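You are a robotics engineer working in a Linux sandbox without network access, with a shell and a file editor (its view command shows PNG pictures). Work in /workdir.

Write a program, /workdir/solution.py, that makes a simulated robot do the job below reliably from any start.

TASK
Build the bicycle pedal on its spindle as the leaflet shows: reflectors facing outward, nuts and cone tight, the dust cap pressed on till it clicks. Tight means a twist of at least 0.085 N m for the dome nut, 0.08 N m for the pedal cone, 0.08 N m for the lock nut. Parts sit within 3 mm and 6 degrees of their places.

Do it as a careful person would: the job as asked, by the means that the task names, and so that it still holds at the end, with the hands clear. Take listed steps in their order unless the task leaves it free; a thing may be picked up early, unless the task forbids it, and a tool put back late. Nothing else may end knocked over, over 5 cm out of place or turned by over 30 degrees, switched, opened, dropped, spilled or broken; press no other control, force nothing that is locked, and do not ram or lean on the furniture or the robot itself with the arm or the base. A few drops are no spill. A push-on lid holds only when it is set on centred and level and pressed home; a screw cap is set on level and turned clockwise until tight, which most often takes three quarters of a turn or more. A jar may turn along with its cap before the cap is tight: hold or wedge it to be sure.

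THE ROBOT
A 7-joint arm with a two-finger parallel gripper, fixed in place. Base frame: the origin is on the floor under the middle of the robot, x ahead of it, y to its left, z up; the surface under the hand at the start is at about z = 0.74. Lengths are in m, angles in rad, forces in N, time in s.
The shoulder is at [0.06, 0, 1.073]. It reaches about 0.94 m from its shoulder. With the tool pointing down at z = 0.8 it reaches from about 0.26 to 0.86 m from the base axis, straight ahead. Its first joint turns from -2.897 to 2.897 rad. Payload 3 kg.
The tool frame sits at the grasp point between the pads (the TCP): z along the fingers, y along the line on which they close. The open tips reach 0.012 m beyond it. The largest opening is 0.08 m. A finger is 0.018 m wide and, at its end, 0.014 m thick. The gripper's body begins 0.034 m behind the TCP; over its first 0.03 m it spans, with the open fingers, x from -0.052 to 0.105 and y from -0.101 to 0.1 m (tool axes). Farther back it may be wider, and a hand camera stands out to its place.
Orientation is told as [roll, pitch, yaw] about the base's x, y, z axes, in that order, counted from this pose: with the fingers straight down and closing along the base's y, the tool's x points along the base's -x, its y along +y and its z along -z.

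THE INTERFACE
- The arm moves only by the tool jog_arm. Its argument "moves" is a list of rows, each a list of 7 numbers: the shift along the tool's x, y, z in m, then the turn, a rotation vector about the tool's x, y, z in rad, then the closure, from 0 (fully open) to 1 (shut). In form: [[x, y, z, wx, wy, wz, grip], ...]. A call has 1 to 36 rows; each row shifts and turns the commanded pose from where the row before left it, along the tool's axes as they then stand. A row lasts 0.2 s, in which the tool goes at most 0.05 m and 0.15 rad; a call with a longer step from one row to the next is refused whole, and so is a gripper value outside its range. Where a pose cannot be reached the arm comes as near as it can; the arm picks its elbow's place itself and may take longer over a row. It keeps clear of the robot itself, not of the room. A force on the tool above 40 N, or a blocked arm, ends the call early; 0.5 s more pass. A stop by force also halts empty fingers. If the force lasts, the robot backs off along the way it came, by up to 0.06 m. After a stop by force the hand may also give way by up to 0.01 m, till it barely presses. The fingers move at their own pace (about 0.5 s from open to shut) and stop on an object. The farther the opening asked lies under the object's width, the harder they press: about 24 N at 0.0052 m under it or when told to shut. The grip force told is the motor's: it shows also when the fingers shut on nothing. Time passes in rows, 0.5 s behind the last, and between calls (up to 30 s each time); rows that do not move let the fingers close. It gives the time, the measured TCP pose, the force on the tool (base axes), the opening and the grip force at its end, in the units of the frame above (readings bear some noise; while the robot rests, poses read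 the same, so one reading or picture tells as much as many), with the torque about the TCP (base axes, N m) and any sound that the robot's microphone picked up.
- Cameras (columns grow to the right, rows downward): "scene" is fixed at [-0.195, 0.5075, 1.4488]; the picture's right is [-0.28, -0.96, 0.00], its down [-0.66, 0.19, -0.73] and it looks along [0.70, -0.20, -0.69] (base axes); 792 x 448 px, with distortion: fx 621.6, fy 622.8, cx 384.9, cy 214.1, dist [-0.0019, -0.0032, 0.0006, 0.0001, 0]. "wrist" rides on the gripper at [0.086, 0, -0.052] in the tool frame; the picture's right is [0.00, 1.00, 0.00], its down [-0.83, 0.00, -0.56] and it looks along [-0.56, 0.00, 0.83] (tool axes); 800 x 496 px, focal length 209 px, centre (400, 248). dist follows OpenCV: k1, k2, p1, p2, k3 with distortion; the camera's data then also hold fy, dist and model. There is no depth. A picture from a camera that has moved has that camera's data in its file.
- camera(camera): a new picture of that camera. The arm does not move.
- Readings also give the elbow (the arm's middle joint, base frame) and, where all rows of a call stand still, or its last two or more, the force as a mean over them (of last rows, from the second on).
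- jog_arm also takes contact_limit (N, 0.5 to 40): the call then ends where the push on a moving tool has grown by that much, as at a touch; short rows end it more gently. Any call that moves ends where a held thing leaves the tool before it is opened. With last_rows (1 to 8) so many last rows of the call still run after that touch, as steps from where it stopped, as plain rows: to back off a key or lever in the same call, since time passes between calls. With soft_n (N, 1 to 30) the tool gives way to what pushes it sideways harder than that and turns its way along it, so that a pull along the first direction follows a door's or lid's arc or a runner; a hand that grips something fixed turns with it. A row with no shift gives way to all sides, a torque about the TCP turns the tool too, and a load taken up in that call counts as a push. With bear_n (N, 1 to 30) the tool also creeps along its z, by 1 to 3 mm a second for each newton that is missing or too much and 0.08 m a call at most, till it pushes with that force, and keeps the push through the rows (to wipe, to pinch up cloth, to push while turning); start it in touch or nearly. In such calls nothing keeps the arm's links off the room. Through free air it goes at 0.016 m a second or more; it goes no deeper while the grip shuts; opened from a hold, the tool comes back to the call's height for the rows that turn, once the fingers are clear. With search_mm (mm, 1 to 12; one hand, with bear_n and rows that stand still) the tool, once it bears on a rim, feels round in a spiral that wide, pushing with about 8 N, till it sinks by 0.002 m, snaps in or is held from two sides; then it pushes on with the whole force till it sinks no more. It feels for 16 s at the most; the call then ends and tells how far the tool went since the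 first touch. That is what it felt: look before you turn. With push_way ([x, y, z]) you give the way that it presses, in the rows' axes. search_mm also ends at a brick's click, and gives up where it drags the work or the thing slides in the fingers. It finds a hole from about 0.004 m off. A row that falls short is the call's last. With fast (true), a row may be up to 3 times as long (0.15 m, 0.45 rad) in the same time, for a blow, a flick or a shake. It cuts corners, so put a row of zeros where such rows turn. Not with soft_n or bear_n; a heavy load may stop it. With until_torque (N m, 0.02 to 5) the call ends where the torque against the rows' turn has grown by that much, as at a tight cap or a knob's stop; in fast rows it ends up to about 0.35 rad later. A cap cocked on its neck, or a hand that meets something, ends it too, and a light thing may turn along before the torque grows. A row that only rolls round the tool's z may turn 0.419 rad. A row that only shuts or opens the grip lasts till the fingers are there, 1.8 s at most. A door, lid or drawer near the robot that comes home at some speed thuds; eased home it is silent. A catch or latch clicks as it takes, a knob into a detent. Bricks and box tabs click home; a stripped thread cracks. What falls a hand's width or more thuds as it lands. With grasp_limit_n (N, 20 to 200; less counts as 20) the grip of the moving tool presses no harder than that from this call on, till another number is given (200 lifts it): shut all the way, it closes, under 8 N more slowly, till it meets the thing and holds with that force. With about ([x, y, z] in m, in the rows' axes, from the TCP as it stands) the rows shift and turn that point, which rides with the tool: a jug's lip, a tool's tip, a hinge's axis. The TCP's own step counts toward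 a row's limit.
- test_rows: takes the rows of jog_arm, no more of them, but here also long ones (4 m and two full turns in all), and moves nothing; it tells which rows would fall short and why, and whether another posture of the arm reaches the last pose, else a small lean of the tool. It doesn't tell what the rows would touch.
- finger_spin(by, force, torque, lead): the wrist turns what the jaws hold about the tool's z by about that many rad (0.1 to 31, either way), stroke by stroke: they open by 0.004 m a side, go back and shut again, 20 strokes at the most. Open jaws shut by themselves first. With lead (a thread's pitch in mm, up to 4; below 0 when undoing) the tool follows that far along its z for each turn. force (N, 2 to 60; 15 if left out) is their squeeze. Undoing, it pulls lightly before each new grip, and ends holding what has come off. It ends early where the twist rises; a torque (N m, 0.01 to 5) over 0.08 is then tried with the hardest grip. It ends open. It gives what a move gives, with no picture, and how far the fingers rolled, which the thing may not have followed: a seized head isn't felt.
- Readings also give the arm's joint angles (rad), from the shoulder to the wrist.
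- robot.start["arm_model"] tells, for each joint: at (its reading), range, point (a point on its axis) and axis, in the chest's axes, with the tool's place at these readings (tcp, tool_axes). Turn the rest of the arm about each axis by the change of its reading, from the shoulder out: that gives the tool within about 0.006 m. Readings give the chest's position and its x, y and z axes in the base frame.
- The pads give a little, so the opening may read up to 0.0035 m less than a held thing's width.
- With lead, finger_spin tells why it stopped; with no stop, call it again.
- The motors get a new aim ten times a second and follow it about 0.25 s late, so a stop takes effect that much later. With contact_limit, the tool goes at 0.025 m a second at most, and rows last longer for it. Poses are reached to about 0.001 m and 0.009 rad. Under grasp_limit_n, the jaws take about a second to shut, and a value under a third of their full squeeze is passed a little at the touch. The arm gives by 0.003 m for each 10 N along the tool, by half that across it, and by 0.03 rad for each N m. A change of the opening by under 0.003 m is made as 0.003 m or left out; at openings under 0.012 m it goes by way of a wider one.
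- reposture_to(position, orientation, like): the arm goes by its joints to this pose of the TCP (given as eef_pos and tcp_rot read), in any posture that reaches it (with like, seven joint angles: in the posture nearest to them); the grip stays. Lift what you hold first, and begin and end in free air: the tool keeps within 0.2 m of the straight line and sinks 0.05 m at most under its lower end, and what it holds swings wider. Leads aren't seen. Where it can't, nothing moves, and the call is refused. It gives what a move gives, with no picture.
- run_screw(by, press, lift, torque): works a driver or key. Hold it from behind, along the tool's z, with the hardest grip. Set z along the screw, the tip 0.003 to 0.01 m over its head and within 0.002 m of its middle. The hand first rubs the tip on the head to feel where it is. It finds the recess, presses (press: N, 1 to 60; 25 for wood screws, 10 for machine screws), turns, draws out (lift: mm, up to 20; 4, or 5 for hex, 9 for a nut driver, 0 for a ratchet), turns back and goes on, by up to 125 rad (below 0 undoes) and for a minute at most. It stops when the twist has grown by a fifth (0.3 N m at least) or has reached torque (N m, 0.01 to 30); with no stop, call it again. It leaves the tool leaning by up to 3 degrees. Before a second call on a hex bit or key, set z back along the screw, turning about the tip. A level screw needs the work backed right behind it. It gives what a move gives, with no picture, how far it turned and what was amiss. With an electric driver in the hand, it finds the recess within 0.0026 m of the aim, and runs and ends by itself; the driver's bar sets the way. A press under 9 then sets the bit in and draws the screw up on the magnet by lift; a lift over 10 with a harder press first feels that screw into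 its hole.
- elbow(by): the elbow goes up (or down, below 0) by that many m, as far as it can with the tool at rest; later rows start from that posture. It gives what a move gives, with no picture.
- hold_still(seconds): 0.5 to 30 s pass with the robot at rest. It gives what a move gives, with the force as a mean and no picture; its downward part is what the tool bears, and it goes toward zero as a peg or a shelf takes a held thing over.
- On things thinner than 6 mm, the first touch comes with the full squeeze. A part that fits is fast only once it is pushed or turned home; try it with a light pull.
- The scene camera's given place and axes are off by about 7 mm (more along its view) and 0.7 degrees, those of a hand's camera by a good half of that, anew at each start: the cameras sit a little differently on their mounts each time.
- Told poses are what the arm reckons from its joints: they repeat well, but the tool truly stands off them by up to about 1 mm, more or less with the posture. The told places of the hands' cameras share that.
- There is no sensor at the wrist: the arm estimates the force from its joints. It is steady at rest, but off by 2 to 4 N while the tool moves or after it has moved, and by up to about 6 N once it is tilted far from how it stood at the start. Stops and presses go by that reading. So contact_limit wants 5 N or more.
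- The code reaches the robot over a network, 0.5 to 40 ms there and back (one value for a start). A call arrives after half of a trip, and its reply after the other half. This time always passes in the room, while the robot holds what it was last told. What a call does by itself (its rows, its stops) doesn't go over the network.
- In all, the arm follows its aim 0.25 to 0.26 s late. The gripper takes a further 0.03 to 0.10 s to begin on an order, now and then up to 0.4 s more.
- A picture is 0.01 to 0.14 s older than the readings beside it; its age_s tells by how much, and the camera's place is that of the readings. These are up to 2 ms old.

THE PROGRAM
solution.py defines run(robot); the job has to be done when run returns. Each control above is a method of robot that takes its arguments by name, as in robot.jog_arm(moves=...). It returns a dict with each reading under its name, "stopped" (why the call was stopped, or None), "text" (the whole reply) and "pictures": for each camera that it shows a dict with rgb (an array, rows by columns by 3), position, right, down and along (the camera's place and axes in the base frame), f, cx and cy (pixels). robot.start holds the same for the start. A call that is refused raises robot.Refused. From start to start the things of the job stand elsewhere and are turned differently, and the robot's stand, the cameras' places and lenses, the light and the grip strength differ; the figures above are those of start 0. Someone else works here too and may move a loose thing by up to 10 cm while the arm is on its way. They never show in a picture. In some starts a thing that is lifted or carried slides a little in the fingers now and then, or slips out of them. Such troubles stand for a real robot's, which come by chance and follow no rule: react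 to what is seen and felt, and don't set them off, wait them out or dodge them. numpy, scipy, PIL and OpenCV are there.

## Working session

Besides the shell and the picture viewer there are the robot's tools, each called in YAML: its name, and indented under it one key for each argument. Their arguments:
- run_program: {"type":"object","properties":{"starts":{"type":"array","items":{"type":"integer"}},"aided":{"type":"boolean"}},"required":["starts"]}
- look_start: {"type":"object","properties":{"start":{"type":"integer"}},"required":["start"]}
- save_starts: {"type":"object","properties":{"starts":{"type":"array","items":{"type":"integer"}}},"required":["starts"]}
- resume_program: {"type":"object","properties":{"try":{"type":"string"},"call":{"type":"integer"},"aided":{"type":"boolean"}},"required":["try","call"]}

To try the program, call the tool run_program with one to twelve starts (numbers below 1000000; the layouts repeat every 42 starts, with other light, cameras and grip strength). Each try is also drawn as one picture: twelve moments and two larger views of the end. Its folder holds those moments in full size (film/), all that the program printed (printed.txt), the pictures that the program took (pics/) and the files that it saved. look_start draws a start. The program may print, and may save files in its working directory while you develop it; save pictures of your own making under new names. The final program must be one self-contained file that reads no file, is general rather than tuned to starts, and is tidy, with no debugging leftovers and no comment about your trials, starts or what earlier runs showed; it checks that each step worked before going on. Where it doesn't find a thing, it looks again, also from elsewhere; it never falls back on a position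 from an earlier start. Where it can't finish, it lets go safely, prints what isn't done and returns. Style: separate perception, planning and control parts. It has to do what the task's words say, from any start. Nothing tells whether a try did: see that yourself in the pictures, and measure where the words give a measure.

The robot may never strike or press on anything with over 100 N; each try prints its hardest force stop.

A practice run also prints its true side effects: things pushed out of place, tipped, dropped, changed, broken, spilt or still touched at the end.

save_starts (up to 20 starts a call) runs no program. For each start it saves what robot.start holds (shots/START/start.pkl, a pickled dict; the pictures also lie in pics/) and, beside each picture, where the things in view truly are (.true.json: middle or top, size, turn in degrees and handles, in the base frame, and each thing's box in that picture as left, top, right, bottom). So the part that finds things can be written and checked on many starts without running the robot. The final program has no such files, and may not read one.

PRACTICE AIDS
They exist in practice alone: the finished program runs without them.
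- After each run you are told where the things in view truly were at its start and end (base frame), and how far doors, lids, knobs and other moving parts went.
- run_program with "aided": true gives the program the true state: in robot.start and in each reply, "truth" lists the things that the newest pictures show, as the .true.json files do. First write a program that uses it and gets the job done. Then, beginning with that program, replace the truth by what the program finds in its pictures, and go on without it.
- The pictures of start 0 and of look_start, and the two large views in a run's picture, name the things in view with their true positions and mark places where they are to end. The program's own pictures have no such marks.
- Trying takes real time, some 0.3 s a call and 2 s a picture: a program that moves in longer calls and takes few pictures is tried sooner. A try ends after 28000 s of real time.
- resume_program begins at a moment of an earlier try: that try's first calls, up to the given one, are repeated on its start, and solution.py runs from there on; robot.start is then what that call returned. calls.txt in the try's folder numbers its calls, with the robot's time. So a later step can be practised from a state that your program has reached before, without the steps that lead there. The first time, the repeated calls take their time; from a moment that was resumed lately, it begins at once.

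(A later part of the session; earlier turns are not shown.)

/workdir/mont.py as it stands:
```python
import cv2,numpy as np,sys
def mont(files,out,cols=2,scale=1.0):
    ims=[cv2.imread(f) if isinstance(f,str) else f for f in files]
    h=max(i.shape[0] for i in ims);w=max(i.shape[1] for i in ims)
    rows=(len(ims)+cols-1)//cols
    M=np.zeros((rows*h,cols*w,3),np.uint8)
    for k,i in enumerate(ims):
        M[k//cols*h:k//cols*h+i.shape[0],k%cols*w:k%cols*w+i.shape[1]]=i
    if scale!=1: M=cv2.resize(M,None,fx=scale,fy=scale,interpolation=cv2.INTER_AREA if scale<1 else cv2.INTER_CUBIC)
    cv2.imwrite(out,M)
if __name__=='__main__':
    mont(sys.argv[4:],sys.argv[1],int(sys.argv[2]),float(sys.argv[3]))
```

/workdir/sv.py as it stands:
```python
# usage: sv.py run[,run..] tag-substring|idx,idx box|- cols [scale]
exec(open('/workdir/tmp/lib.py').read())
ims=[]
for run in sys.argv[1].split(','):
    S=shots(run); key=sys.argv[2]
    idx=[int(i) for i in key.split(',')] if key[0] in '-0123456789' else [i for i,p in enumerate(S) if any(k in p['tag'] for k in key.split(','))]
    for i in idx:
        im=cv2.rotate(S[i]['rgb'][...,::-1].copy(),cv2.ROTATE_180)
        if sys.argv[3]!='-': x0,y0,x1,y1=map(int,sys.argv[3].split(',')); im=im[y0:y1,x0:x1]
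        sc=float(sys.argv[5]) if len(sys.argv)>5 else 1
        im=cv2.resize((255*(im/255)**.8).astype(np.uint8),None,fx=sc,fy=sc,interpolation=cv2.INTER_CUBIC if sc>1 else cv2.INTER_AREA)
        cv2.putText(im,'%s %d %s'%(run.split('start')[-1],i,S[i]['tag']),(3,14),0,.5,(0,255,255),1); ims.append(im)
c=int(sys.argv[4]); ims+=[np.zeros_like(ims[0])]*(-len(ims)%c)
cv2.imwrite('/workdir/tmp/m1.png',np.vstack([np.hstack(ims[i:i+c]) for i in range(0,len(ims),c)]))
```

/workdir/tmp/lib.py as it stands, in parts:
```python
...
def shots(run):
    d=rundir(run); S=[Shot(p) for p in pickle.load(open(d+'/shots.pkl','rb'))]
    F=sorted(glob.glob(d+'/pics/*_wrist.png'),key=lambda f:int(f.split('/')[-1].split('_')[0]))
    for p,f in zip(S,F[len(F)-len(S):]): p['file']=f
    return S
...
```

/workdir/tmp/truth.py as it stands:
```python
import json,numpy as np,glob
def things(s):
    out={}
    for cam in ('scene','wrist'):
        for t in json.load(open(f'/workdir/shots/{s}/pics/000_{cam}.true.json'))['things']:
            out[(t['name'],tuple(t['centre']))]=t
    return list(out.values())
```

```bash
cd /workdir; for s in 1 7 9; do echo == $s; grep "^# STEP\|SETBACK\|MEND\|^# found\|took" runs/029_start$s/log.txt | cut -c1-130 | sed 's/hold (/(/'; done
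```

```text
== 1
# found lock nut (140.56 485.81 740.00 yaw 50.1 tilt -0.0 -0.0) 1.62
# found dome nut (185.85 388.35 740.00 yaw 0.0 tilt 0.0 0.0) 1.59
# found dome nut (321.64 576.78 740.00 yaw -0.0 tilt -0.0 -0.0) 1.50
# found frame (-58.46 695.33 739.97 yaw 75.8 tilt -0.0 0.0) 1.37
# found cone (256.00 620.29 740.00 yaw -0.0 tilt -0.0 0.0) 1.32
# found tread (141.71 634.74 739.99 yaw -169.2 tilt 0.0 -0.0) 1.31
# found tread (73.79 776.15 739.97 yaw -134.3 tilt 0.0 -0.0) 1.26
# found dust cap (175.09 515.51 740.00 yaw 0.0 tilt 0.0 -0.0) 1.24
#  took cone gap 18.0 lean -5 twist -42 (0.08 0.01 -13.20 yaw -30.2 tilt -4.6 0.1)
# STEP lower ball race
#  took ball race gap 17.4 lean -0 twist 43 (0.06 -0.01 -12.50 yaw -135.1 tilt 0.3 0.0)
# STEP frame
#  took frame gap 23.1 lean 0 twist -9 (0.01 -0.10 -79.66 yaw -14.9 tilt 0.5 0.2)
# STEP tread
#  took tread gap 22.2 lean 0 twist 109 (-0.72 0.31 -69.63 yaw -1.4 tilt 0.3 -0.1)
# STEP tread
#  took tread gap 22.2 lean 0 twist -43 (-1.18 -0.09 -70.23 yaw 179.9 tilt 0.4 0.3)
# STEP reflector
#  took reflector gap 15.3 lean 0 twist -100 (0.66 -0.43 -59.30 yaw 1.2 tilt -0.2 0.3)
# SETBACK the reflector is not in its place [204. 568. 912.]
# STEP reflector
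#  took reflector gap 15.3 lean -0 twist -105 (-0.29 -0.58 -59.50 yaw -179.7 tilt -0.5 0.6)
# STEP end plate
#  took end plate gap 30.3 lean -0 twist 77 (-1.09 0.04 -8.19 yaw 179.7 tilt 0.7 0.4)
# STEP dome nut
#  took dome nut gap 12.3 lean 0 twist 48 (-0.48 0.02 -12.55 yaw -120.1 tilt 0.0 -0.1)
# STEP dome nut
# SETBACK the dome nut is not where it was [322. 577. 779.]
# found dome nut (390.69 544.96 740.00 yaw -0.0 tilt 0.0 0.0) 1.54
#  took dome nut gap 12.9 lean -0 twist -14 (4.63 -0.08 -13.32 yaw -44.9 tilt 0.0 0.3)
# SETBACK the dome nut is not in its place [204. 568. 911.]
# found dome nut (298.34 511.02 747.00 yaw -174.9 tilt 57.1 4.9) 1.32
# SETBACK there is no way to take the dome nut [224. 500. 857.]
# SETBACK there is no way to take the dome nut [215. 585. 912.]
# SETBACK there is no way to take the dome nut [232. 568. 912.]
# SETBACK there is no way to take the dome nut [215. 585. 912.]
# SETBACK there is no way to take the dome nut [233. 567. 912.]
# SETBACK there is no way to take the dome nut [215. 585. 913.]
== 7
# found lock nut (288.08 464.36 740.00 yaw -7.5 tilt -0.0 0.0) 1.60
# found dome nut (399.68 380.25 740.00 yaw -0.0 tilt -0.0 -0.0) 1.57
# found cone (593.47 493.03 739.99 yaw 0.0 tilt 0.0 -0.0) 1.43
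# found dome nut (346.25 712.37 740.00 yaw 0.0 tilt -0.0 0.0) 1.30
# found dust cap (240.47 809.54 740.00 yaw -0.0 tilt 0.0 0.0) 1.27
# found tread (324.79 440.89 739.97 yaw -111.9 tilt 0.0 0.0) 1.26
# found frame (193.93 662.11 739.99 yaw 107.0 tilt -0.0 0.0) 1.23
# found tread (353.40 648.24 739.98 yaw 133.5 tilt -0.0 -0.0) 1.22
#  took tread gap 25.9 lean -0 twist 158 (0.42 0.73 -60.29 yaw -91.6 tilt -0.2 0.1)
# SETBACK the part has left the fingers [ 54. 609. 861.]
# found tread (74.02 593.37 751.94 yaw 69.8 tilt 53.8 -19.8) 1.33
#  took dust cap gap 29.0 lean 15 twist 28 (-5.45 0.10 -22.87 yaw -104.5 tilt 14.9 0.0)
# STEP lower ball race
#  took ball race gap 16.4 lean 0 twist 48 (0.04 -0.10 -12.40 yaw -150.0 tilt 0.3 0.0)
# STEP frame
#  took frame gap 23.2 lean 0 twist 13 (0.16 0.02 -80.43 yaw 14.9 tilt 0.5 -0.0)
# STEP tread
#  took tread gap 22.2 lean 0 twist 189 (-0.37 0.12 -69.37 yaw -0.7 tilt -0.0 -0.1)
# STEP tread
# SETBACK the hand does not come down to the part [ 83. 594. 777.]
# SETBACK the hand does not come down to the part [118. 576. 777.]
# SETBACK the hand does not come down to the part [122. 572. 776.]
# SETBACK the hand does not come down to the part [123. 568. 774.]
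# SETBACK the hand does not come down to the part [127. 573. 771.]
#  took tread gap 26.0 lean -45 twist 53 (-38.93 0.26 -44.80 yaw -89.6 tilt 40.4 0.7)
#  took tread gap 22.4 lean 0 twist 119 (0.06 -0.17 -69.87 yaw 179.9 tilt -0.0 0.2)
# STEP reflector
#  took reflector gap 15.1 lean 0 twist -108 (-1.30 0.45 -58.99 yaw -1.6 tilt 0.5 -0.4)
# STEP reflector
#  took reflector gap 15.1 lean 0 twist 69 (0.68 -0.46 -58.92 yaw 0.8 tilt -0.9 0.4)
# SETBACK the reflector is not in its place [285. 557. 912.]
# found reflector (338.59 512.68 741.40 yaw -111.8 tilt 28.0 -50.0) 1.54
#  took reflector gap 14.6 lean 20 twist 62 (39.90 -0.48 -29.01 yaw 0.5 tilt -54.1 0.4)
# SETBACK the arm does not reach its goal [129. 710. 859.]
#  took reflector gap 15.1 lean 1 twist -88 (0.78 -0.28 -59.07 yaw -179.7 tilt -1.1 0.2)
# SETBACK the reflector sticks 60 mm over its seat [319. 540. 904.]
# SETBACK the reflector sticks 59 mm over its seat [319. 540. 902.]
# SETBACK the reflector sticks 59 mm over its seat [321. 540. 899.]
# SETBACK the reflector sticks 62 mm over its seat [317. 539. 897.]
# SETBACK the reflector is not in its place [278. 561. 912.]
# found reflector (442.97 483.13 740.00 yaw -127.3 tilt -0.0 -0.1) 0.86
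# SETBACK the reflector is not where it was [443. 483. 850.]
== 9
# found dome nut (43.49 596.80 740.00 yaw 0.0 tilt -0.0 0.0) 1.59
# found lock nut (369.53 357.28 739.99 yaw 40.2 tilt 0.0 -0.0) 1.55
# found dome nut (273.04 735.27 740.00 yaw 0.0 tilt -0.0 -0.0) 1.51
# found tread (157.40 657.08 739.98 yaw 27.9 tilt 0.0 -0.0) 1.40
# found cone (267.25 378.66 739.99 yaw -0.0 tilt -0.0 -0.0) 1.39
# found frame (-40.65 723.71 739.97 yaw 36.1 tilt 0.0 -0.0) 1.37
# found tread (203.16 687.86 739.98 yaw -15.3 tilt 0.0 -0.0) 1.34
# found dust cap (173.70 429.82 740.00 yaw -0.0 tilt -0.0 -0.0) 1.28
# STEP lower ball race
#  took ball race gap 16.6 lean -0 twist 41 (-0.29 -0.01 -12.14 yaw -150.3 tilt 0.5 0.0)
# STEP frame
#  took frame gap 23.0 lean 0 twist 103 (0.05 0.08 -80.27 yaw -165.3 tilt 0.4 -0.2)
# STEP tread
#  took tread gap 22.0 lean 0 twist -54 (-0.12 0.25 -69.82 yaw -2.9 tilt -0.3 -0.2)
# STEP tread
#  took tread gap 22.0 lean -0 twist 86 (-0.36 -0.21 -70.51 yaw -178.0 tilt -0.3 0.2)
# STEP reflector
#  took reflector gap 15.1 lean 0 twist -113 (-0.09 -0.20 -59.15 yaw 0.3 tilt -0.2 0.1)
# SETBACK the part has left the fingers [226. 634. 885.]
# STEP reflector
#  took reflector gap 15.8 lean 0 twist 62 (0.77 0.04 -51.37 yaw 1.9 tilt -1.8 -0.0)
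#  took reflector gap 15.1 lean 0 twist -90 (-0.46 -0.29 -58.41 yaw 179.5 tilt -0.2 0.3)
# SETBACK the arm was stopped: stopped in row 5: the force on the tool passed its limit at 50 N (the readings are from after the s
# STEP end plate
#  took end plate gap 30.2 lean -0 twist 63 (0.43 0.00 -8.29 yaw -179.6 tilt 0.1 -0.0)
# STEP dome nut
#  took dome nut gap 13.0 lean -0 twist 43 (-0.51 -0.08 -13.02 yaw -134.5 tilt -0.1 0.0)
# STEP dome nut
#  took dome nut gap 13.0 lean -0 twist -29 (-0.02 0.01 -12.93 yaw -44.8 tilt -0.0 -0.0)
# STEP upper ball race
#  took ball race gap 16.6 lean 0 twist 42 (-0.45 -0.04 -12.02 yaw -149.9 tilt 0.3 0.1)
# STEP cone
#  took cone gap 18.4 lean -0 twist 44 (-0.78 -0.12 -12.88 yaw -105.1 tilt 0.5 0.1)
# STEP lock nut
#  took lock nut gap 13.7 lean 0 twist -9 (-1.04 -0.12 -12.67 yaw 0.3 tilt 0.3 0.1)
# STEP dust cap
#  took dust cap gap 28.8 lean -0 twist 45 (-0.37 -0.08 -32.06 yaw -120.0 tilt 0.1 0.2)
# SETBACK the dust cap is not in its place [268. 603. 912.]
#  MEND dust cap 1.1
```

```bash
cd /workdir; for s in 3 27; do grep -n -B12 "orange" runs/029_start$s/log.txt | grep "camera\|orange" | cut -c1-100 | head -12; done; sed -n '/STEP reflector/,/STEP end plate/p' runs/029_start9/log.txt | grep -v "^#   edges\|test_rows" | cut -c1-260 | grep -B7 -A2 SETBACK
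```

```text
259-177 camera wrist shot 49
261-179 camera wrist shot 50
267:#   orange [0.56 0.66 0.43 0.19 0.   0.   0.  ]
270-181 camera wrist shot 51
272-183 camera wrist shot 52
274-185 camera wrist shot 53
280:#   orange [0.1  0.34 0.23 0.11 0.   0.   0.  ]
285-188 camera wrist shot 54
287-190 camera wrist shot 55
293:#   orange [0.   0.   0.   0.09 0.   0.   0.  ]
296-192 camera wrist shot 56
298-194 camera wrist shot 57
465-320 camera wrist shot 74
467-322 camera wrist shot 75
473:#   orange [0.57 0.5  0.21 0.01 0.   0.   0.  ]
476-324 camera wrist shot 76
478-326 camera wrist shot 77
480-328 camera wrist shot 78
486:#   orange [0.   0.   0.   0.03 0.   0.   0.  ]
491-331 camera wrist shot 79
493-333 camera wrist shot 80
499:#   orange [0.   0.   0.   0.05 0.   0.   0.  ]
502-335 camera wrist shot 81
504-337 camera wrist shot 82
142 r403 jog_arm {'moves': 3} t277 [226.2 633.5 909.9] [0.002, 0.009, 2.365] F[-2.6, 1.2, -0.2] M[-0.4, -0.43, -0.04] g15.1/43 q0.18
143 r404 jog_arm {'moves': 3} t278 [225.6 633.8 909.7] [0.002, 0.009, 2.365] F[-1.7, 0.3, -1.6] M[-0.21, -0.11, -0.09] g15.1/43 q0.18
#   line [ 0.28 -0.16]
144 r413 jog_arm {'moves': 23, 'contact_limit': 7} t283 [225.7 633.3 862.7] [0.0, 0.009, 2.365] F[-1.0, 1.5, 0.6] M[-0.35, 0.0, -0.12] g15.1/44 q0.17
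#   lowered to [-0.09 -0.25 14.87] [-1.   1.5  0.6] False
145 r415 jog_arm {'moves': 1} t284 [225.8 633.2 861.3] [0.002, 0.009, 2.365] F[-2.0, 0.1, -1.2] M[-0.3, -0.25, -0.06] g23.8/3 q0.17
146 r416 jog_arm {'moves': 5} t285 [225.7 633.8 884.2] [0.0, 0.007, 2.365] F[-1.8, -0.4, -0.9] M[-0.06, -0.23, -0.2] g23.0/0 q0.18 {'stopped in row 2': 'the held thing left the tool; the commanded pose is now the measured one'}
# SETBACK the part has left the fingers [226. 634. 885.]
147 r417 jog_arm {'moves': 3} t286 [225.7 633.2 909.4] [0.0, 0.009, 2.365] F[-1.6, 0.8, -0.5] M[-0.43, 0.02, 0.08] g23.0/0 q0.19
148 r418 jog_arm {'moves': 7} t288 [249.3 621.5 911.6] [-0.002, -0.002, 1.827] F[-0.1, 0.4, -1.4] M[-0.14, 0.1, -0.14] g23.0/0 q0.11
--
186 r479 jog_arm {'moves': 3} t344 [279.7 581.6 908.8] [0.0, -0.002, 2.346] F[-0.4, 0.0, -1.8] M[-0.15, -0.16, -0.02] g15.1/43 q0.04
#   line [ 0.28 -0.06]
187 r488 jog_arm {'moves': 23, 'contact_limit': 7} t349 [280.3 581.2 862.4] [0.0, -0.002, 2.346] F[-1.1, 0.4, 1.1] M[-0.11, -0.24, -0.04] g15.1/43 q0.01
#   lowered to [ 0.32 -0.34 14.78] [-1.1  0.4  1.1] False
188 r491 jog_arm {'moves': 1} t350 [280.4 581.1 861.2] [0.0, -0.002, 2.346] F[-0.7, -1.0, -1.4] M[-0.05, -0.16, -0.06] g22.3/39 q0.01
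189 r494 jog_arm {'moves': 5} t352 [280.  580.8 911.7] [0.0, -0.002, 2.346] F[-1.6, 1.5, -2.9] M[-0.27, -0.18, -0.01] g23.0/42 q0.02
190 r497 jog_arm {'moves': 7} t353 [276.3 587.2 912.4] [0.005, 0.023, 2.621] F[-2.4, 0.4, -0.6] M[-0.1, -0.32, -0.04] g23.0/0 q0.07 {'stops so far': '1, the hardest at 50 N', 'stopped in row 5': 'the force on the tool passed its limit at 50 N (the readings are
# SETBACK the arm was stopped: stopped in row 5: the force on the tool passed its limit at 50 N (the readings are from after the stop); the commanded pose is now the measured one [277. 587. 912.]
191 r498 jog_arm {'moves': 3} t354 [277.  586.6 932.2] [0.003, 0.024, 2.618] F[-0.4, 0.4, 0.9] M[-0.22, -0.13, -0.18] g23.0/0 q0.07 {'stops so far': '1, the hardest at 50 N'}
192 r499 jog_arm {'moves': 6} t356 [239.2 610.2 912.6] [0.003, 0.002, 2.878] F[-1.0, 0.1, -0.2] M[-0.08, -0.2, 0.06] g23.0/0 q0.15 {'stops so far': '1, the hardest at 50 N'}
```

```bash
cd /workdir; python3 sv.py 029_start3 49,50,51,52,53,54,55,56,57 280,120,520,330 3 2
```

```text
(no output)
```

View /workdir/tmp/m1.png

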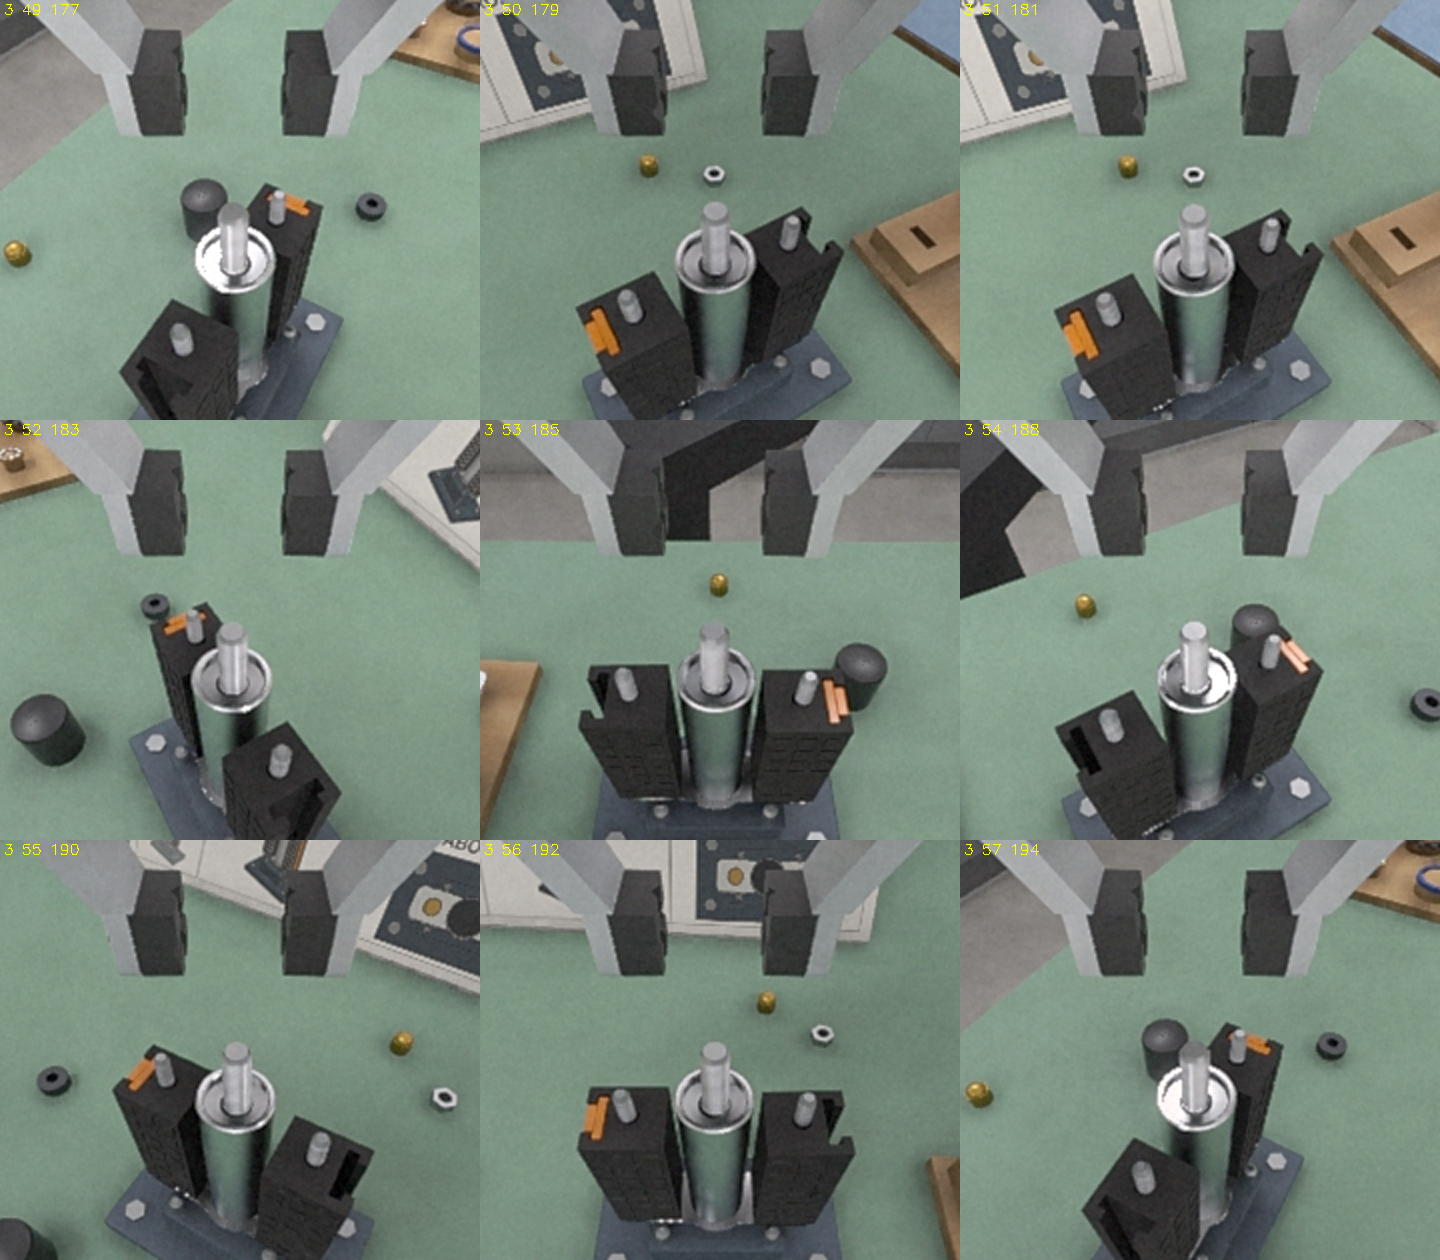

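```bash
cd /workdir; sed -n '/not where it was/,$p' runs/029_start1/log.txt | grep -v "^#   edges\|test_rows" | cut -c1-240 | sed -n '/found dome/,/SETBACK/p' | head -60
```

```text
# found dome nut (390.69 544.96 740.00 yaw -0.0 tilt 0.0 0.0) 1.54
427 r1179 jog_arm {'moves': 1} t862 [321.8 577.  869.8] [0.002, 0.002, -2.0] F[0.4, 0.0, 0.0] M[0.05, 0.04, 0.0] g27.9/0 q0.33
428 r1182 jog_arm {'moves': 29} t868 [390.3 544.6 850.4] [0.004, 0.002, 0.784] F[-0.1, -1.6, 0.7] M[0.14, -0.04, -0.22] g27.9/0 q-0.29
429 camera wrist shot 103
#  confirm dome nut (390.62 543.58 740.00 yaw -0.0 tilt -0.0 0.0) moved 1.4 0.64
430 r1183 jog_arm {'moves': 3} t870 [389.8 543.2 777.9] [0.004, 0.004, 0.784] F[0.0, -0.3, -1.0] M[0.16, 0.07, -0.07] g27.9/0 q-0.27
431 camera wrist shot 104
#  confirm dome nut (390.94 544.48 740.00 yaw 0.0 tilt -0.0 0.0) moved 1.0 0.63
432 r1185 jog_arm {'moves': 9, 'contact_limit': 9} t872 [391.3 544.8 752.8] [0.004, 0.002, 0.784] F[-1.9, -0.7, 0.9] M[0.31, -0.16, -0.24] g27.9/0 q-0.25
433 r1186 jog_arm {'moves': 1} t873 [391.3 544.8 752.8] [0.004, 0.002, 0.784] F[-1.8, -0.7, 0.9] M[0.3, -0.17, -0.23] g12.9/31 q-0.25
434 camera wrist shot 105
#   at rest: off [0.2 0.4] change [-4.79 -0.05  0.  ] [ 0. -0. -0.] 0.21
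#  took dome nut gap 12.9 lean -0 twist -14 hold (4.63 -0.08 -13.32 yaw -44.9 tilt 0.0 0.3)
435 r1188 jog_arm {'moves': 3} t875 [391.1 545.1 777.2] [0.004, 0.002, 0.784] F[0.1, -0.4, -1.6] M[-0.03, -0.08, -0.24] g12.9/31 q-0.26
436 r1193 jog_arm {'moves': 23} t880 [242.6 551.3 883.7] [0.005, -0.005, 2.881] F[0.3, -0.1, 1.0] M[0.11, 0.12, -0.15] g12.9/31 q0.02
437 camera wrist shot 106
#   in flight: change [0.01 0.03 4.1 ] [-0.  0. -0.] 0.61 0.25 <- 0.22
438 r1195 jog_arm {'moves': 3} t881 [242.6 550.7 880. ] [0.005, -0.005, 2.88] F[-0.6, -0.6, 0.7] M[0.2, -0.09, -0.24] g12.9/31 q0.02
#   line [-0.19 -0.03]
439 r1197 jog_arm {'moves': 5, 'contact_limit': 7} t883 [242.5 550.6 875.7] [0.005, -0.005, 2.88] F[-0.6, -1.5, 1.4] M[0.18, 0.06, -0.19] g12.9/31 q0.02
#   lowered to [ 0.09 -0.07  5.27] [-0.6 -1.5  1.4] False
440 r1203 jog_arm {'moves': 9} t885 [242.6 550.2 875.7] [0.004, 0.0, 1.831] F[0.9, -0.5, 1.8] M[0.02, 0.01, -0.14] g12.9/31 q-0.15
441 r1205 jog_arm {'moves': 1} t886 [242.7 550.2 874.5] [0.005, 0.0, 1.831] F[0.4, -0.4, -0.6] M[0.04, -0.09, -0.16] g21.0/0 q-0.15
442 r1207 jog_arm {'moves': 9} t888 [237.5 551.8 866.7] [0.0, 0.0, 2.881] F[0.9, -0.8, 0.1] M[0.36, 0.07, -0.03] g21.0/0 q0.02
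443 r1223 jog_arm {'moves': 30} t897 [237.9 552.1 867. ] [0.0, 0.0, 2.883] F[0.0, -2.0, -0.4] M[0.14, -0.1, -0.32] g20.7/0 q-0.01 {'heard': 'thud'}
444 r1224 jog_arm {'moves': 2} t898 [237.9 552.  867. ] [0.0, 0.0, 2.88] F[-0.1, -1.7, -0.3] M[0.12, -0.09, -0.32] g20.7/0 q-0.01
445 r1239 jog_arm {'moves': 30} t907 [237.9 551.9 867.1] [0.003, 0.003, 2.88] F[-1.7, -0.9, 0.1] M[0.16, -0.08, 0.02] g20.7/0 q0.01
446 r1240 jog_arm {'moves': 2} t908 [237.8 551.9 867.1] [0.003, 0.002, 2.878] F[-1.4, -0.8, 0.0] M[0.16, -0.07, 0.01] g20.7/0 q0.01
447 r1252 jog_arm {'moves': 30} t916 [237.5 552.  867.1] [0.001, 0.0, 2.882] F[-0.5, 0.0, 0.5] M[0.12, -0.05, -0.16] g20.7/0 q0.01
448 r1253 jog_arm {'moves': 2} t917 [237.4 552.  867.1] [0.001, 0.0, 2.88] F[-0.5, -0.1, 0.4] M[0.14, -0.07, -0.15] g20.7/0 q0.01
449 r1265 jog_arm {'moves': 30} t926 [238.  552.1 867.4] [0.002, 0.004, 2.878] F[-0.5, -0.3, -0.2] M[0.02, -0.1, -0.04] g20.7/0 q-0.01
450 r1266 jog_arm {'moves': 2} t926 [237.9 552.  867.3] [0.002, 0.004, 2.876] F[-0.4, -0.4, -0.2] M[0.01, -0.08, -0.03] g20.7/0 q-0.01
451 r1278 jog_arm {'moves': 30} t935 [237.9 552.2 867.5] [0.003, 0.002, 2.881] F[0.4, -1.3, -1.0] M[0.2, 0.03, -0.26] g20.7/0 q-0.01
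452 r1279 jog_arm {'moves': 2} t936 [237.8 552.2 867.4] [0.003, 0.002, 2.88] F[0.5, -1.3, -1.0] M[0.19, 0.05, -0.27] g20.7/0 q-0.01
453 r1291 jog_arm {'moves': 30} t944 [238.2 552.3 867.6] [0.0, 0.002, 2.88] F[-0.3, -0.2, 0.2] M[0.11, -0.07, -0.14] g20.7/0 q-0.00
454 r1291 jog_arm {'moves': 2} t945 [238.1 552.2 867.5] [0.0, 0.002, 2.878] F[-0.3, -0.5, 0.1] M[0.15, -0.07, -0.13] g20.7/0 q-0.00
455 r1303 jog_arm {'moves': 30} t954 [237.6 551.7 867.6] [0.002, 0.003, 2.885] F[-0.5, 0.3, -0.4] M[0.08, 0.05, -0.14] g20.7/0 q-0.00
456 r1304 jog_arm {'moves': 2} t955 [237.6 551.7 867.6] [0.002, 0.003, 2.881] F[-0.4, 0.5, -0.4] M[0.05, 0.07, -0.13] g20.7/0 q-0.01
457 r1317 jog_arm {'moves': 30} t963 [238.3 551.9 867.4] [0.002, 0.003, 2.88] F[0.1, -1.1, -0.5] M[0.23, 0.17, -0.19] g20.7/0 q-0.00
458 r1317 jog_arm {'moves': 2} t964 [238.3 551.8 867.3] [0.002, 0.004, 2.878] F[0.0, -0.8, -0.5] M[0.21, 0.15, -0.19] g20.7/0 q-0.00
459 r1328 jog_arm {'moves': 30} t972 [238.1 552.1 867. ] [0.0, 0.002, 2.885] F[-0.2, -0.1, -0.4] M[0.01, 0.01, -0.09] g20.7/0 q0.01
460 r1329 jog_arm {'moves': 2} t973 [238.2 552.1 867.3] [0.0, 0.002, 2.882] F[-0.3, 0.1, -0.2] M[-0.01, 0.01, -0.1] g20.7/0 q0.01
461 r1340 jog_arm {'moves': 30} t982 [237.9 552.  867.1] [0.003, 0.004, 2.883] F[0.3, -0.7, 0.1] M[0.01, 0.14, -0.04] g20.7/0 q0.03
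462 r1341 jog_arm {'moves': 2} t983 [237.9 551.9 867.1] [0.004, 0.004, 2.88] F[0.1, -0.7, 0.1] M[0.04, 0.14, -0.04] g20.7/0 q0.03
463 r1346 jog_arm {'moves': 10} t986 [237.9 552.  867.2] [0.003, 0.005, 2.883] F[0.6, 0.7, 0.2] M[0.05, 0.01, -0.24] g20.7/0 q0.01
464 r1346 jog_arm {'moves': 2} t986 [237.7 552.  867.1] [0.004, 0.003, 2.88] F[0.6, 0.8, 0.0] M[0.07, 0.0, -0.25] g20.7/0 q0.01
465 r1347 jog_arm {'moves': 2} t988 [237.7 552.  867.1] [0.004, 0.003, 2.88] F[0.6, 1.0, 0.0] M[0.04, 0.01, -0.24] g20.7/0 q0.01
466 r1359 finger_spin {'by': 1.0471975511965976, 'lead': 0.8, 'torque': 0.1} t994 [237.9 551.5 867. ] [0.004, 0.0, 1.831] F[1.1, -0.3, -0.3] M[0.23, 0.0, -0.03] g11.4/0 q0.12 {'fingers rolled': 1.047, 'strokes': 1}
#   spin 0.1 fingers rolled: 1.047 strokes: 1
467 r1360 jog_arm {'moves': 9} t997 [237.7 552.  867.7] [0.002, 0.006, 2.883] F[-0.4, 0.9, 0.0] M[0.06, -0.14, -0.16] g11.4/0 q0.32
468 r1373 finger_spin {'by': 1.0471975511965976, 'lead': 0.8, 'torque': 0.1} t1003 [237.5 551.5 867.6] [0.001, 0.002, 1.833] F[0.2, -0.7, -1.3] M[0.28, -0.01, -0.25] g11.4/0 q0.31 {'fingers rolled': 1.047, 'strokes': 1}
#   spin 0.1 fingers rolled: 1.047 strokes: 1
469 r1374 jog_arm {'moves': 9} t1006 [237.5 552.2 867.4] [-0.001, 0.005, 2.881] F[0.4, -1.1, 0.1] M[0.15, 0.12, -0.19] g11.4/0 q0.50
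470 r1388 finger_spin {'by': 1.0471975511965976, 'lead': 0.8, 'torque': 0.1} t1012 [237.7 551.8 867.3] [0.0, 0.002, 1.833] F[0.1, 0.3, -0.7] M[-0.09, 0.16, 0.03] g11.4/0 q0.41 {'fingers rolled': 1.047, 'strokes': 1}
#   spin 0.1 fingers rolled: 1.047 strokes: 1
471 r1389 jog_arm {'moves': 9} t1015 [238.2 552.3 867. ] [-0.002, 0.002, 2.882] F[0.9, 0.3, -0.5] M[0.15, 0.03, -0.14] g11.4/0 q0.60
472 r1404 finger_spin {'by': 1.0471975511965976, 'lead': 0.8, 'torque': 0.1} t1021 [238.1 551.8 867. ] [0.002, -0.002, 1.836] F[0.3, -1.1, -0.5] M[0.21, 0.2, -0.17] g11.4/0 q0.47 {'fingers rolled': 1.047, 'strokes': 1}
#   spin 0.1 fingers rolled: 1.047 strokes: 1
473 r1405 jog_arm {'moves': 9} t1024 [237.9 552.  867.5] [0.0, 0.004, 2.883] F[-0.3, -1.9, -1.4] M[0.25, -0.04, -0.09] g11.4/0 q0.66
474 r1420 finger_spin {'by': 1.0471975511965976, 'lead': 0.8, 'torque': 0.1} t1030 [237.4 551.5 867.2] [0.0, 0.005, 1.836] F[0.2, -0.6, -0.7] M[0.15, -0.12, -0.14] g11.4/0 q0.50 {'fingers rolled': 1.047, 'strokes': 1}
```

```bash
cd /workdir; cat > tmp/a1.py <<'E'
exec(open('/workdir/tmp/lib.py').read())
S=shots('029_start1')
for i in (103,104,105,106):
    p=S[i]; print(i,[ (t['name'],np.round(1000*np.array(t.get('middle',t.get('top'))),1)) for t in p['truth'] if 'dome' in t['name']], p['read']['eef_pos'])
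E
python3 tmp/a1.py; python3 sv.py 029_start1 103,104,105,106 330,180,470,330 4 3; grep -h "at rest" runs/029_start*/log.txt | awk '{print $NF}' | sort -n | tr '\n' ' '
```

```text
0.21 0.33 0.33 0.35 0.38 0.38 0.40 0.41 0.41 0.43 0.43 0.44 0.45 0.45 0.45 0.45 0.46 0.46 0.47 0.47 0.48 0.48 0.48 0.48 0.49 0.49 0.49 0.50 0.50 0.50 0.50 0.50 0.51 0.51 0.52 0.52 0.53 0.53 0.54 0.54 0.54 0.54 0.54 0.55 0.55 0.57 0.57 0.57 0.58 0.58 0.58 0.58 0.59 0.59 0.60 0.60 0.61 0.63 0.64 0.64 0.65 0.66 0.67 0.67 0.67 0.67 0.68 0.68 0.68 0.68 0.69 0.69 0.69 0.69 0.69 0.70 0.70 0.70 0.70 0.70 0.70 0.71 0.71 0.71 0.71 0.71 0.72 0.72 0.72 0.72 0.72 0.72 0.73 0.73 0.74 0.74 0.75 0.75 0.75 0.75 0.75 0.75 0.76 0.76 0.77 0.77 0.77 0.77 0.77 0.78 0.78 0.78 0.79 0.80 0.80 0.80 0.81 0.81 0.82 0.82 0.83 0.85 0.85 0.86 Traceback (most recent call last):
  File "/workdir/tmp/a1.py", line 4, in <module>
    p=S[i]; print(i,[ (t['name'],np.round(1000*np.array(t.get('middle',t.get('top'))),1)) for t in p['truth'] if 'dome' in t['name']], p['read']['eef_pos'])
                                          ~~~~^~~~~~~~~~~~~~~~~~~~~~~~~~~~~~~~~~~~~~~
TypeError: unsupported operand type(s) for *: 'int' and 'NoneType'
```

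View /workdir/tmp/m1.png

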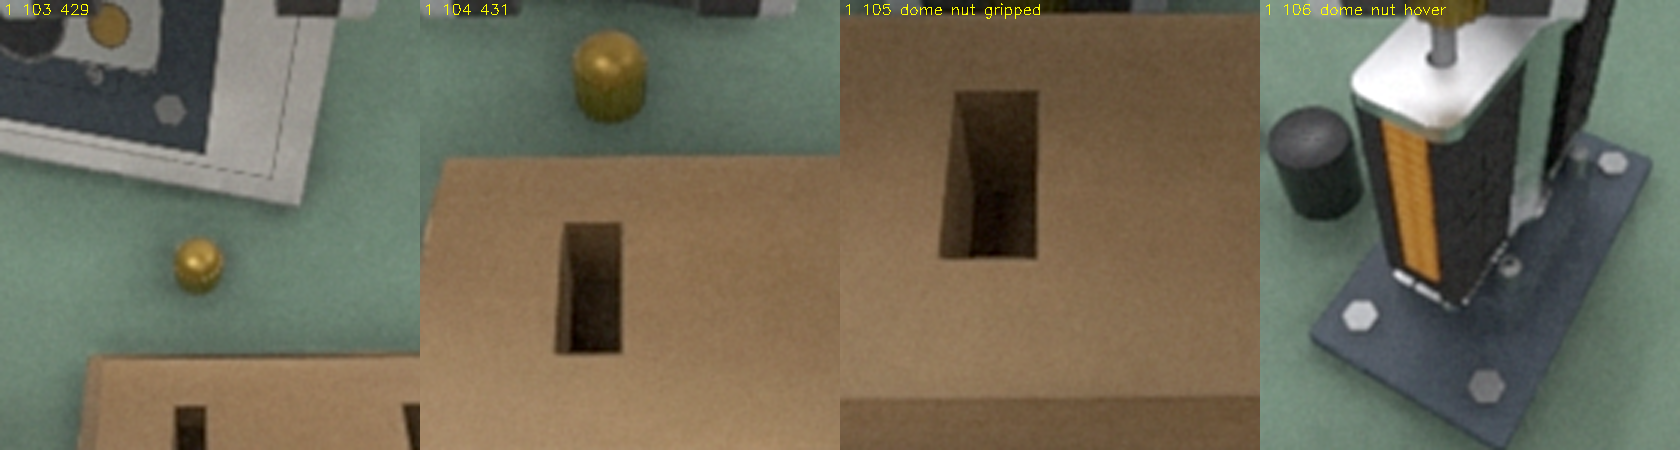

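```bash
cd /workdir; grep "^# stand\|^# tray\|^#  tray" runs/029_start1/log.txt | tail -3| cut -c1-200; grep -n -B8 "found dome nut (298" runs/029_start1/log.txt | grep camera; sed -n '/found dome nut (298/,$p' runs/029_start1/log.txt | head -12 | cut -c1-250;  python3 sv.py 029_start1 -1,-8,-9,-10 - 2 1
```

```text
# tray (331.18 436.70 739.98 yaw -44.6 tilt 0.0 -0.0) leaflet (310.12 715.12 740.00 yaw -57.9 tilt 0.0 -0.0)
#  tray (331.66 436.47 739.98 yaw -44.4 tilt 0.0 -0.0) ball race False 0.58
#  tray (331.26 436.39 739.97 yaw -44.5 tilt 0.0 -0.0) ball race False 0.66
825-530 camera wrist shot 117
827-532 camera wrist shot 118
829-534 camera wrist shot 119
# found dome nut (298.34 511.02 747.00 yaw -174.9 tilt 57.1 4.9) 1.32
# SETBACK there is no way to take the dome nut [224. 500. 857.]
535 r1723 jog_arm {'moves': 5} t1240 [223.7 500.5 910.3] [0.0, 0.447, -1.885] F[0.4, -0.4, -1.7] M[0.24, -0.05, 0.03] g11.4/0 q0.50
536 r1724 jog_arm {'moves': 7} t1242 [214.1 556.5 911.2] [0.0, -0.003, -1.836] F[0.5, -1.1, 0.0] M[0.19, -0.02, -0.36] g11.4/0 q0.76
537 r1724 elbow {'by': 0.2} t1244 [214.  556.7 911.5] [0.0, -0.002, -1.838] F[0.4, -0.3, -0.5] M[0.08, 0.08, -0.19] g11.4/0 q0.59 {'out of reach, approached as far as the arm can': 'row 1'}
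#   elbow -81 -> -57 [-0.1  0.1 -0.2]
538 camera wrist shot 120
539 r1726 jog_arm {'moves': 22} t1248 [214.2 585.8 912. ] [0.0, 0.005, 1.829] F[0.3, -0.5, -1.4] M[0.21, 0.25, -0.24] g11.4/0 q0.19
540 camera wrist shot 121
#  frame (0.04 -0.32 38.07 yaw -2.0 tilt 0.0 -0.0) 0.58
#   edges 0.71 0.74 [1.   0.97]
#  seen tread (-0.43 0.85 0.81 yaw 4.2 tilt -0.1 -0.0) 0.85
```

```bash
cd /workdir; grep -v "^#   edges\|test_rows" runs/029_start7/log.txt | cut -c1-250 | grep -A16 -m1 "took tread"; echo; grep -v "^#   edges\|test_rows" runs/029_start7/log.txt | cut -c1-330 | grep -B7 -m2 "does not come down"
```

```text
#  took tread gap 25.9 lean -0 twist 158 hold (0.42 0.73 -60.29 yaw -91.6 tilt -0.2 0.1)
32 r146 jog_arm {'moves': 3} t70 [353.3 647.8 824.3] [0.0, -0.002, -2.381] F[0.3, 0.1, -1.0] M[0.17, -0.04, -0.02] g25.9/38 q0.35
34 r149 jog_arm {'moves': 16} t74 [ 54.  608.6 860.6] [0.002, 0.002, 2.623] F[1.4, 1.1, 0.0] M[-0.08, 0.11, 0.05] g0.0/23 q0.28 {'heard': 'thud', 'stopped in row 16': 'the held thing left the tool; the commanded pose is now the measured one'}
# SETBACK the part has left the fingers [ 54. 609. 861.]
35 r150 jog_arm {'moves': 1} t75 [ 54.  608.5 860.5] [0.002, 0.002, 2.623] F[0.9, 1.3, 0.1] M[-0.08, 0.08, 0.05] g10.0/0 q0.28
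36 r151 jog_arm {'moves': 5} t76 [ 53.7 608.6 909.7] [0.002, 0.002, 2.623] F[-0.2, 0.8, 0.5] M[-0.1, -0.07, -0.1] g10.0/0 q0.31
37 r152 jog_arm {'moves': 11} t79 [ 53.6 608.  869.6] [0.003, 0.002, 1.581] F[1.5, 0.1, 0.3] M[0.07, 0.07, -0.06] g10.0/0 q0.17
38 camera wrist shot 13
39 r154 jog_arm {'moves': 15} t82 [ 53.4 608.3 869.1] [0.002, 0.0, -3.098] F[2.2, 0.7, 0.8] M[-0.05, 0.24, 0.0] g10.0/0 q0.44
40 camera wrist shot 14
41 r155 jog_arm {'moves': 15} t86 [ 52.8 608.2 870. ] [0.004, 0.004, -1.561] F[1.3, 0.7, -0.5] M[0.0, 0.17, -0.03] g10.0/0 q0.69
42 r156 elbow {'by': 0.2} t87 [ 53.1 608.3 869.4] [0.002, 0.004, -1.561] F[0.7, 0.6, -0.3] M[0.06, 0.06, 0.05] g10.0/0 q0.29 {'out of reach, approached as far as the arm can': 'row 1'}
#   elbow -96 -> -36 [-0.  -0.  -0.3]
43 camera wrist shot 15
#  tray (428.03 567.58 739.99 yaw -52.8 tilt 0.0 -0.0) ball race False 0.71
#  tray (428.03 567.58 739.99 yaw -52.8 tilt 0.0 -0.0) ball race False 0.00
#  tray (428.03 567.58 739.99 yaw -52.8 tilt 0.0 -0.0) reflector False 0.00

191 r461 jog_arm {'moves': 12} t324 [ 83.  590.4 850.3] [0.004, 0.869, 2.785] F[-0.9, -2.2, 0.8] M[0.31, -0.03, 0.17] g41.2/0 q-0.12
192 camera wrist shot 49
193 r462 jog_arm {'moves': 3} t325 [ 82.3 589.8 780.5] [0.004, 0.869, 2.785] F[-0.9, -1.6, 0.3] M[0.25, -0.07, 0.15] g41.2/0 q-0.10
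194 camera wrist shot 50
#  confirm tread (139.34 572.38 751.93 yaw -110.5 tilt -53.7 20.1) moved 3.1 0.78
195 r469 jog_arm {'moves': 36, 'contact_limit': 9} t331 [ 82.2 592.1 776. ] [0.0, 0.084, 1.993] F[-0.2, 2.1, 1.6] M[-0.06, -0.13, 0.12] g41.3/1 q1.10 {'stopped in row 13': "touch"}
196 r471 jog_arm {'moves': 36, 'contact_limit': 9} t332 [ 82.3 593.6 776.9] [-0.009, -0.145, 1.77] F[0.6, 1.5, 2.1] M[-0.04, -0.04, 0.1] g41.2/0 q1.08 {'stopped in row 5': "touch"}
# SETBACK the hand does not come down to the part [ 83. 594. 777.]
--
#   elbow -60 -> -30 [-1.  -0.2 -0.2]
217 camera wrist shot 55
218 r507 jog_arm {'moves': 3} t371 [129.9 569.2 781.1] [-0.002, -0.346, 2.784] F[1.0, 1.8, 1.1] M[-0.24, 0.02, 0.18] g41.2/0 q0.36
219 camera wrist shot 56
#  confirm tread (140.72 569.71 751.92 yaw -110.2 tilt -53.8 19.8) moved 68.3 0.66
220 r511 jog_arm {'moves': 25, 'contact_limit': 9} t376 [119.5 574.4 776.7] [-0.002, -0.347, 1.968] F[0.6, 1.2, 1.0] M[-0.17, -0.06, 0.06] g41.2/0 q0.43 {'stopped in row 8': "touch"}
221 r512 jog_arm {'moves': 19, 'contact_limit': 9} t377 [117.9 575.6 776.6] [0.007, -0.354, 1.763] F[-0.3, 0.8, 1.1] M[-0.09, -0.09, 0.02] g41.2/0 q0.27 {'stopped in row 3': "touch"}
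# SETBACK the hand does not come down to the part [118. 576. 777.]
```

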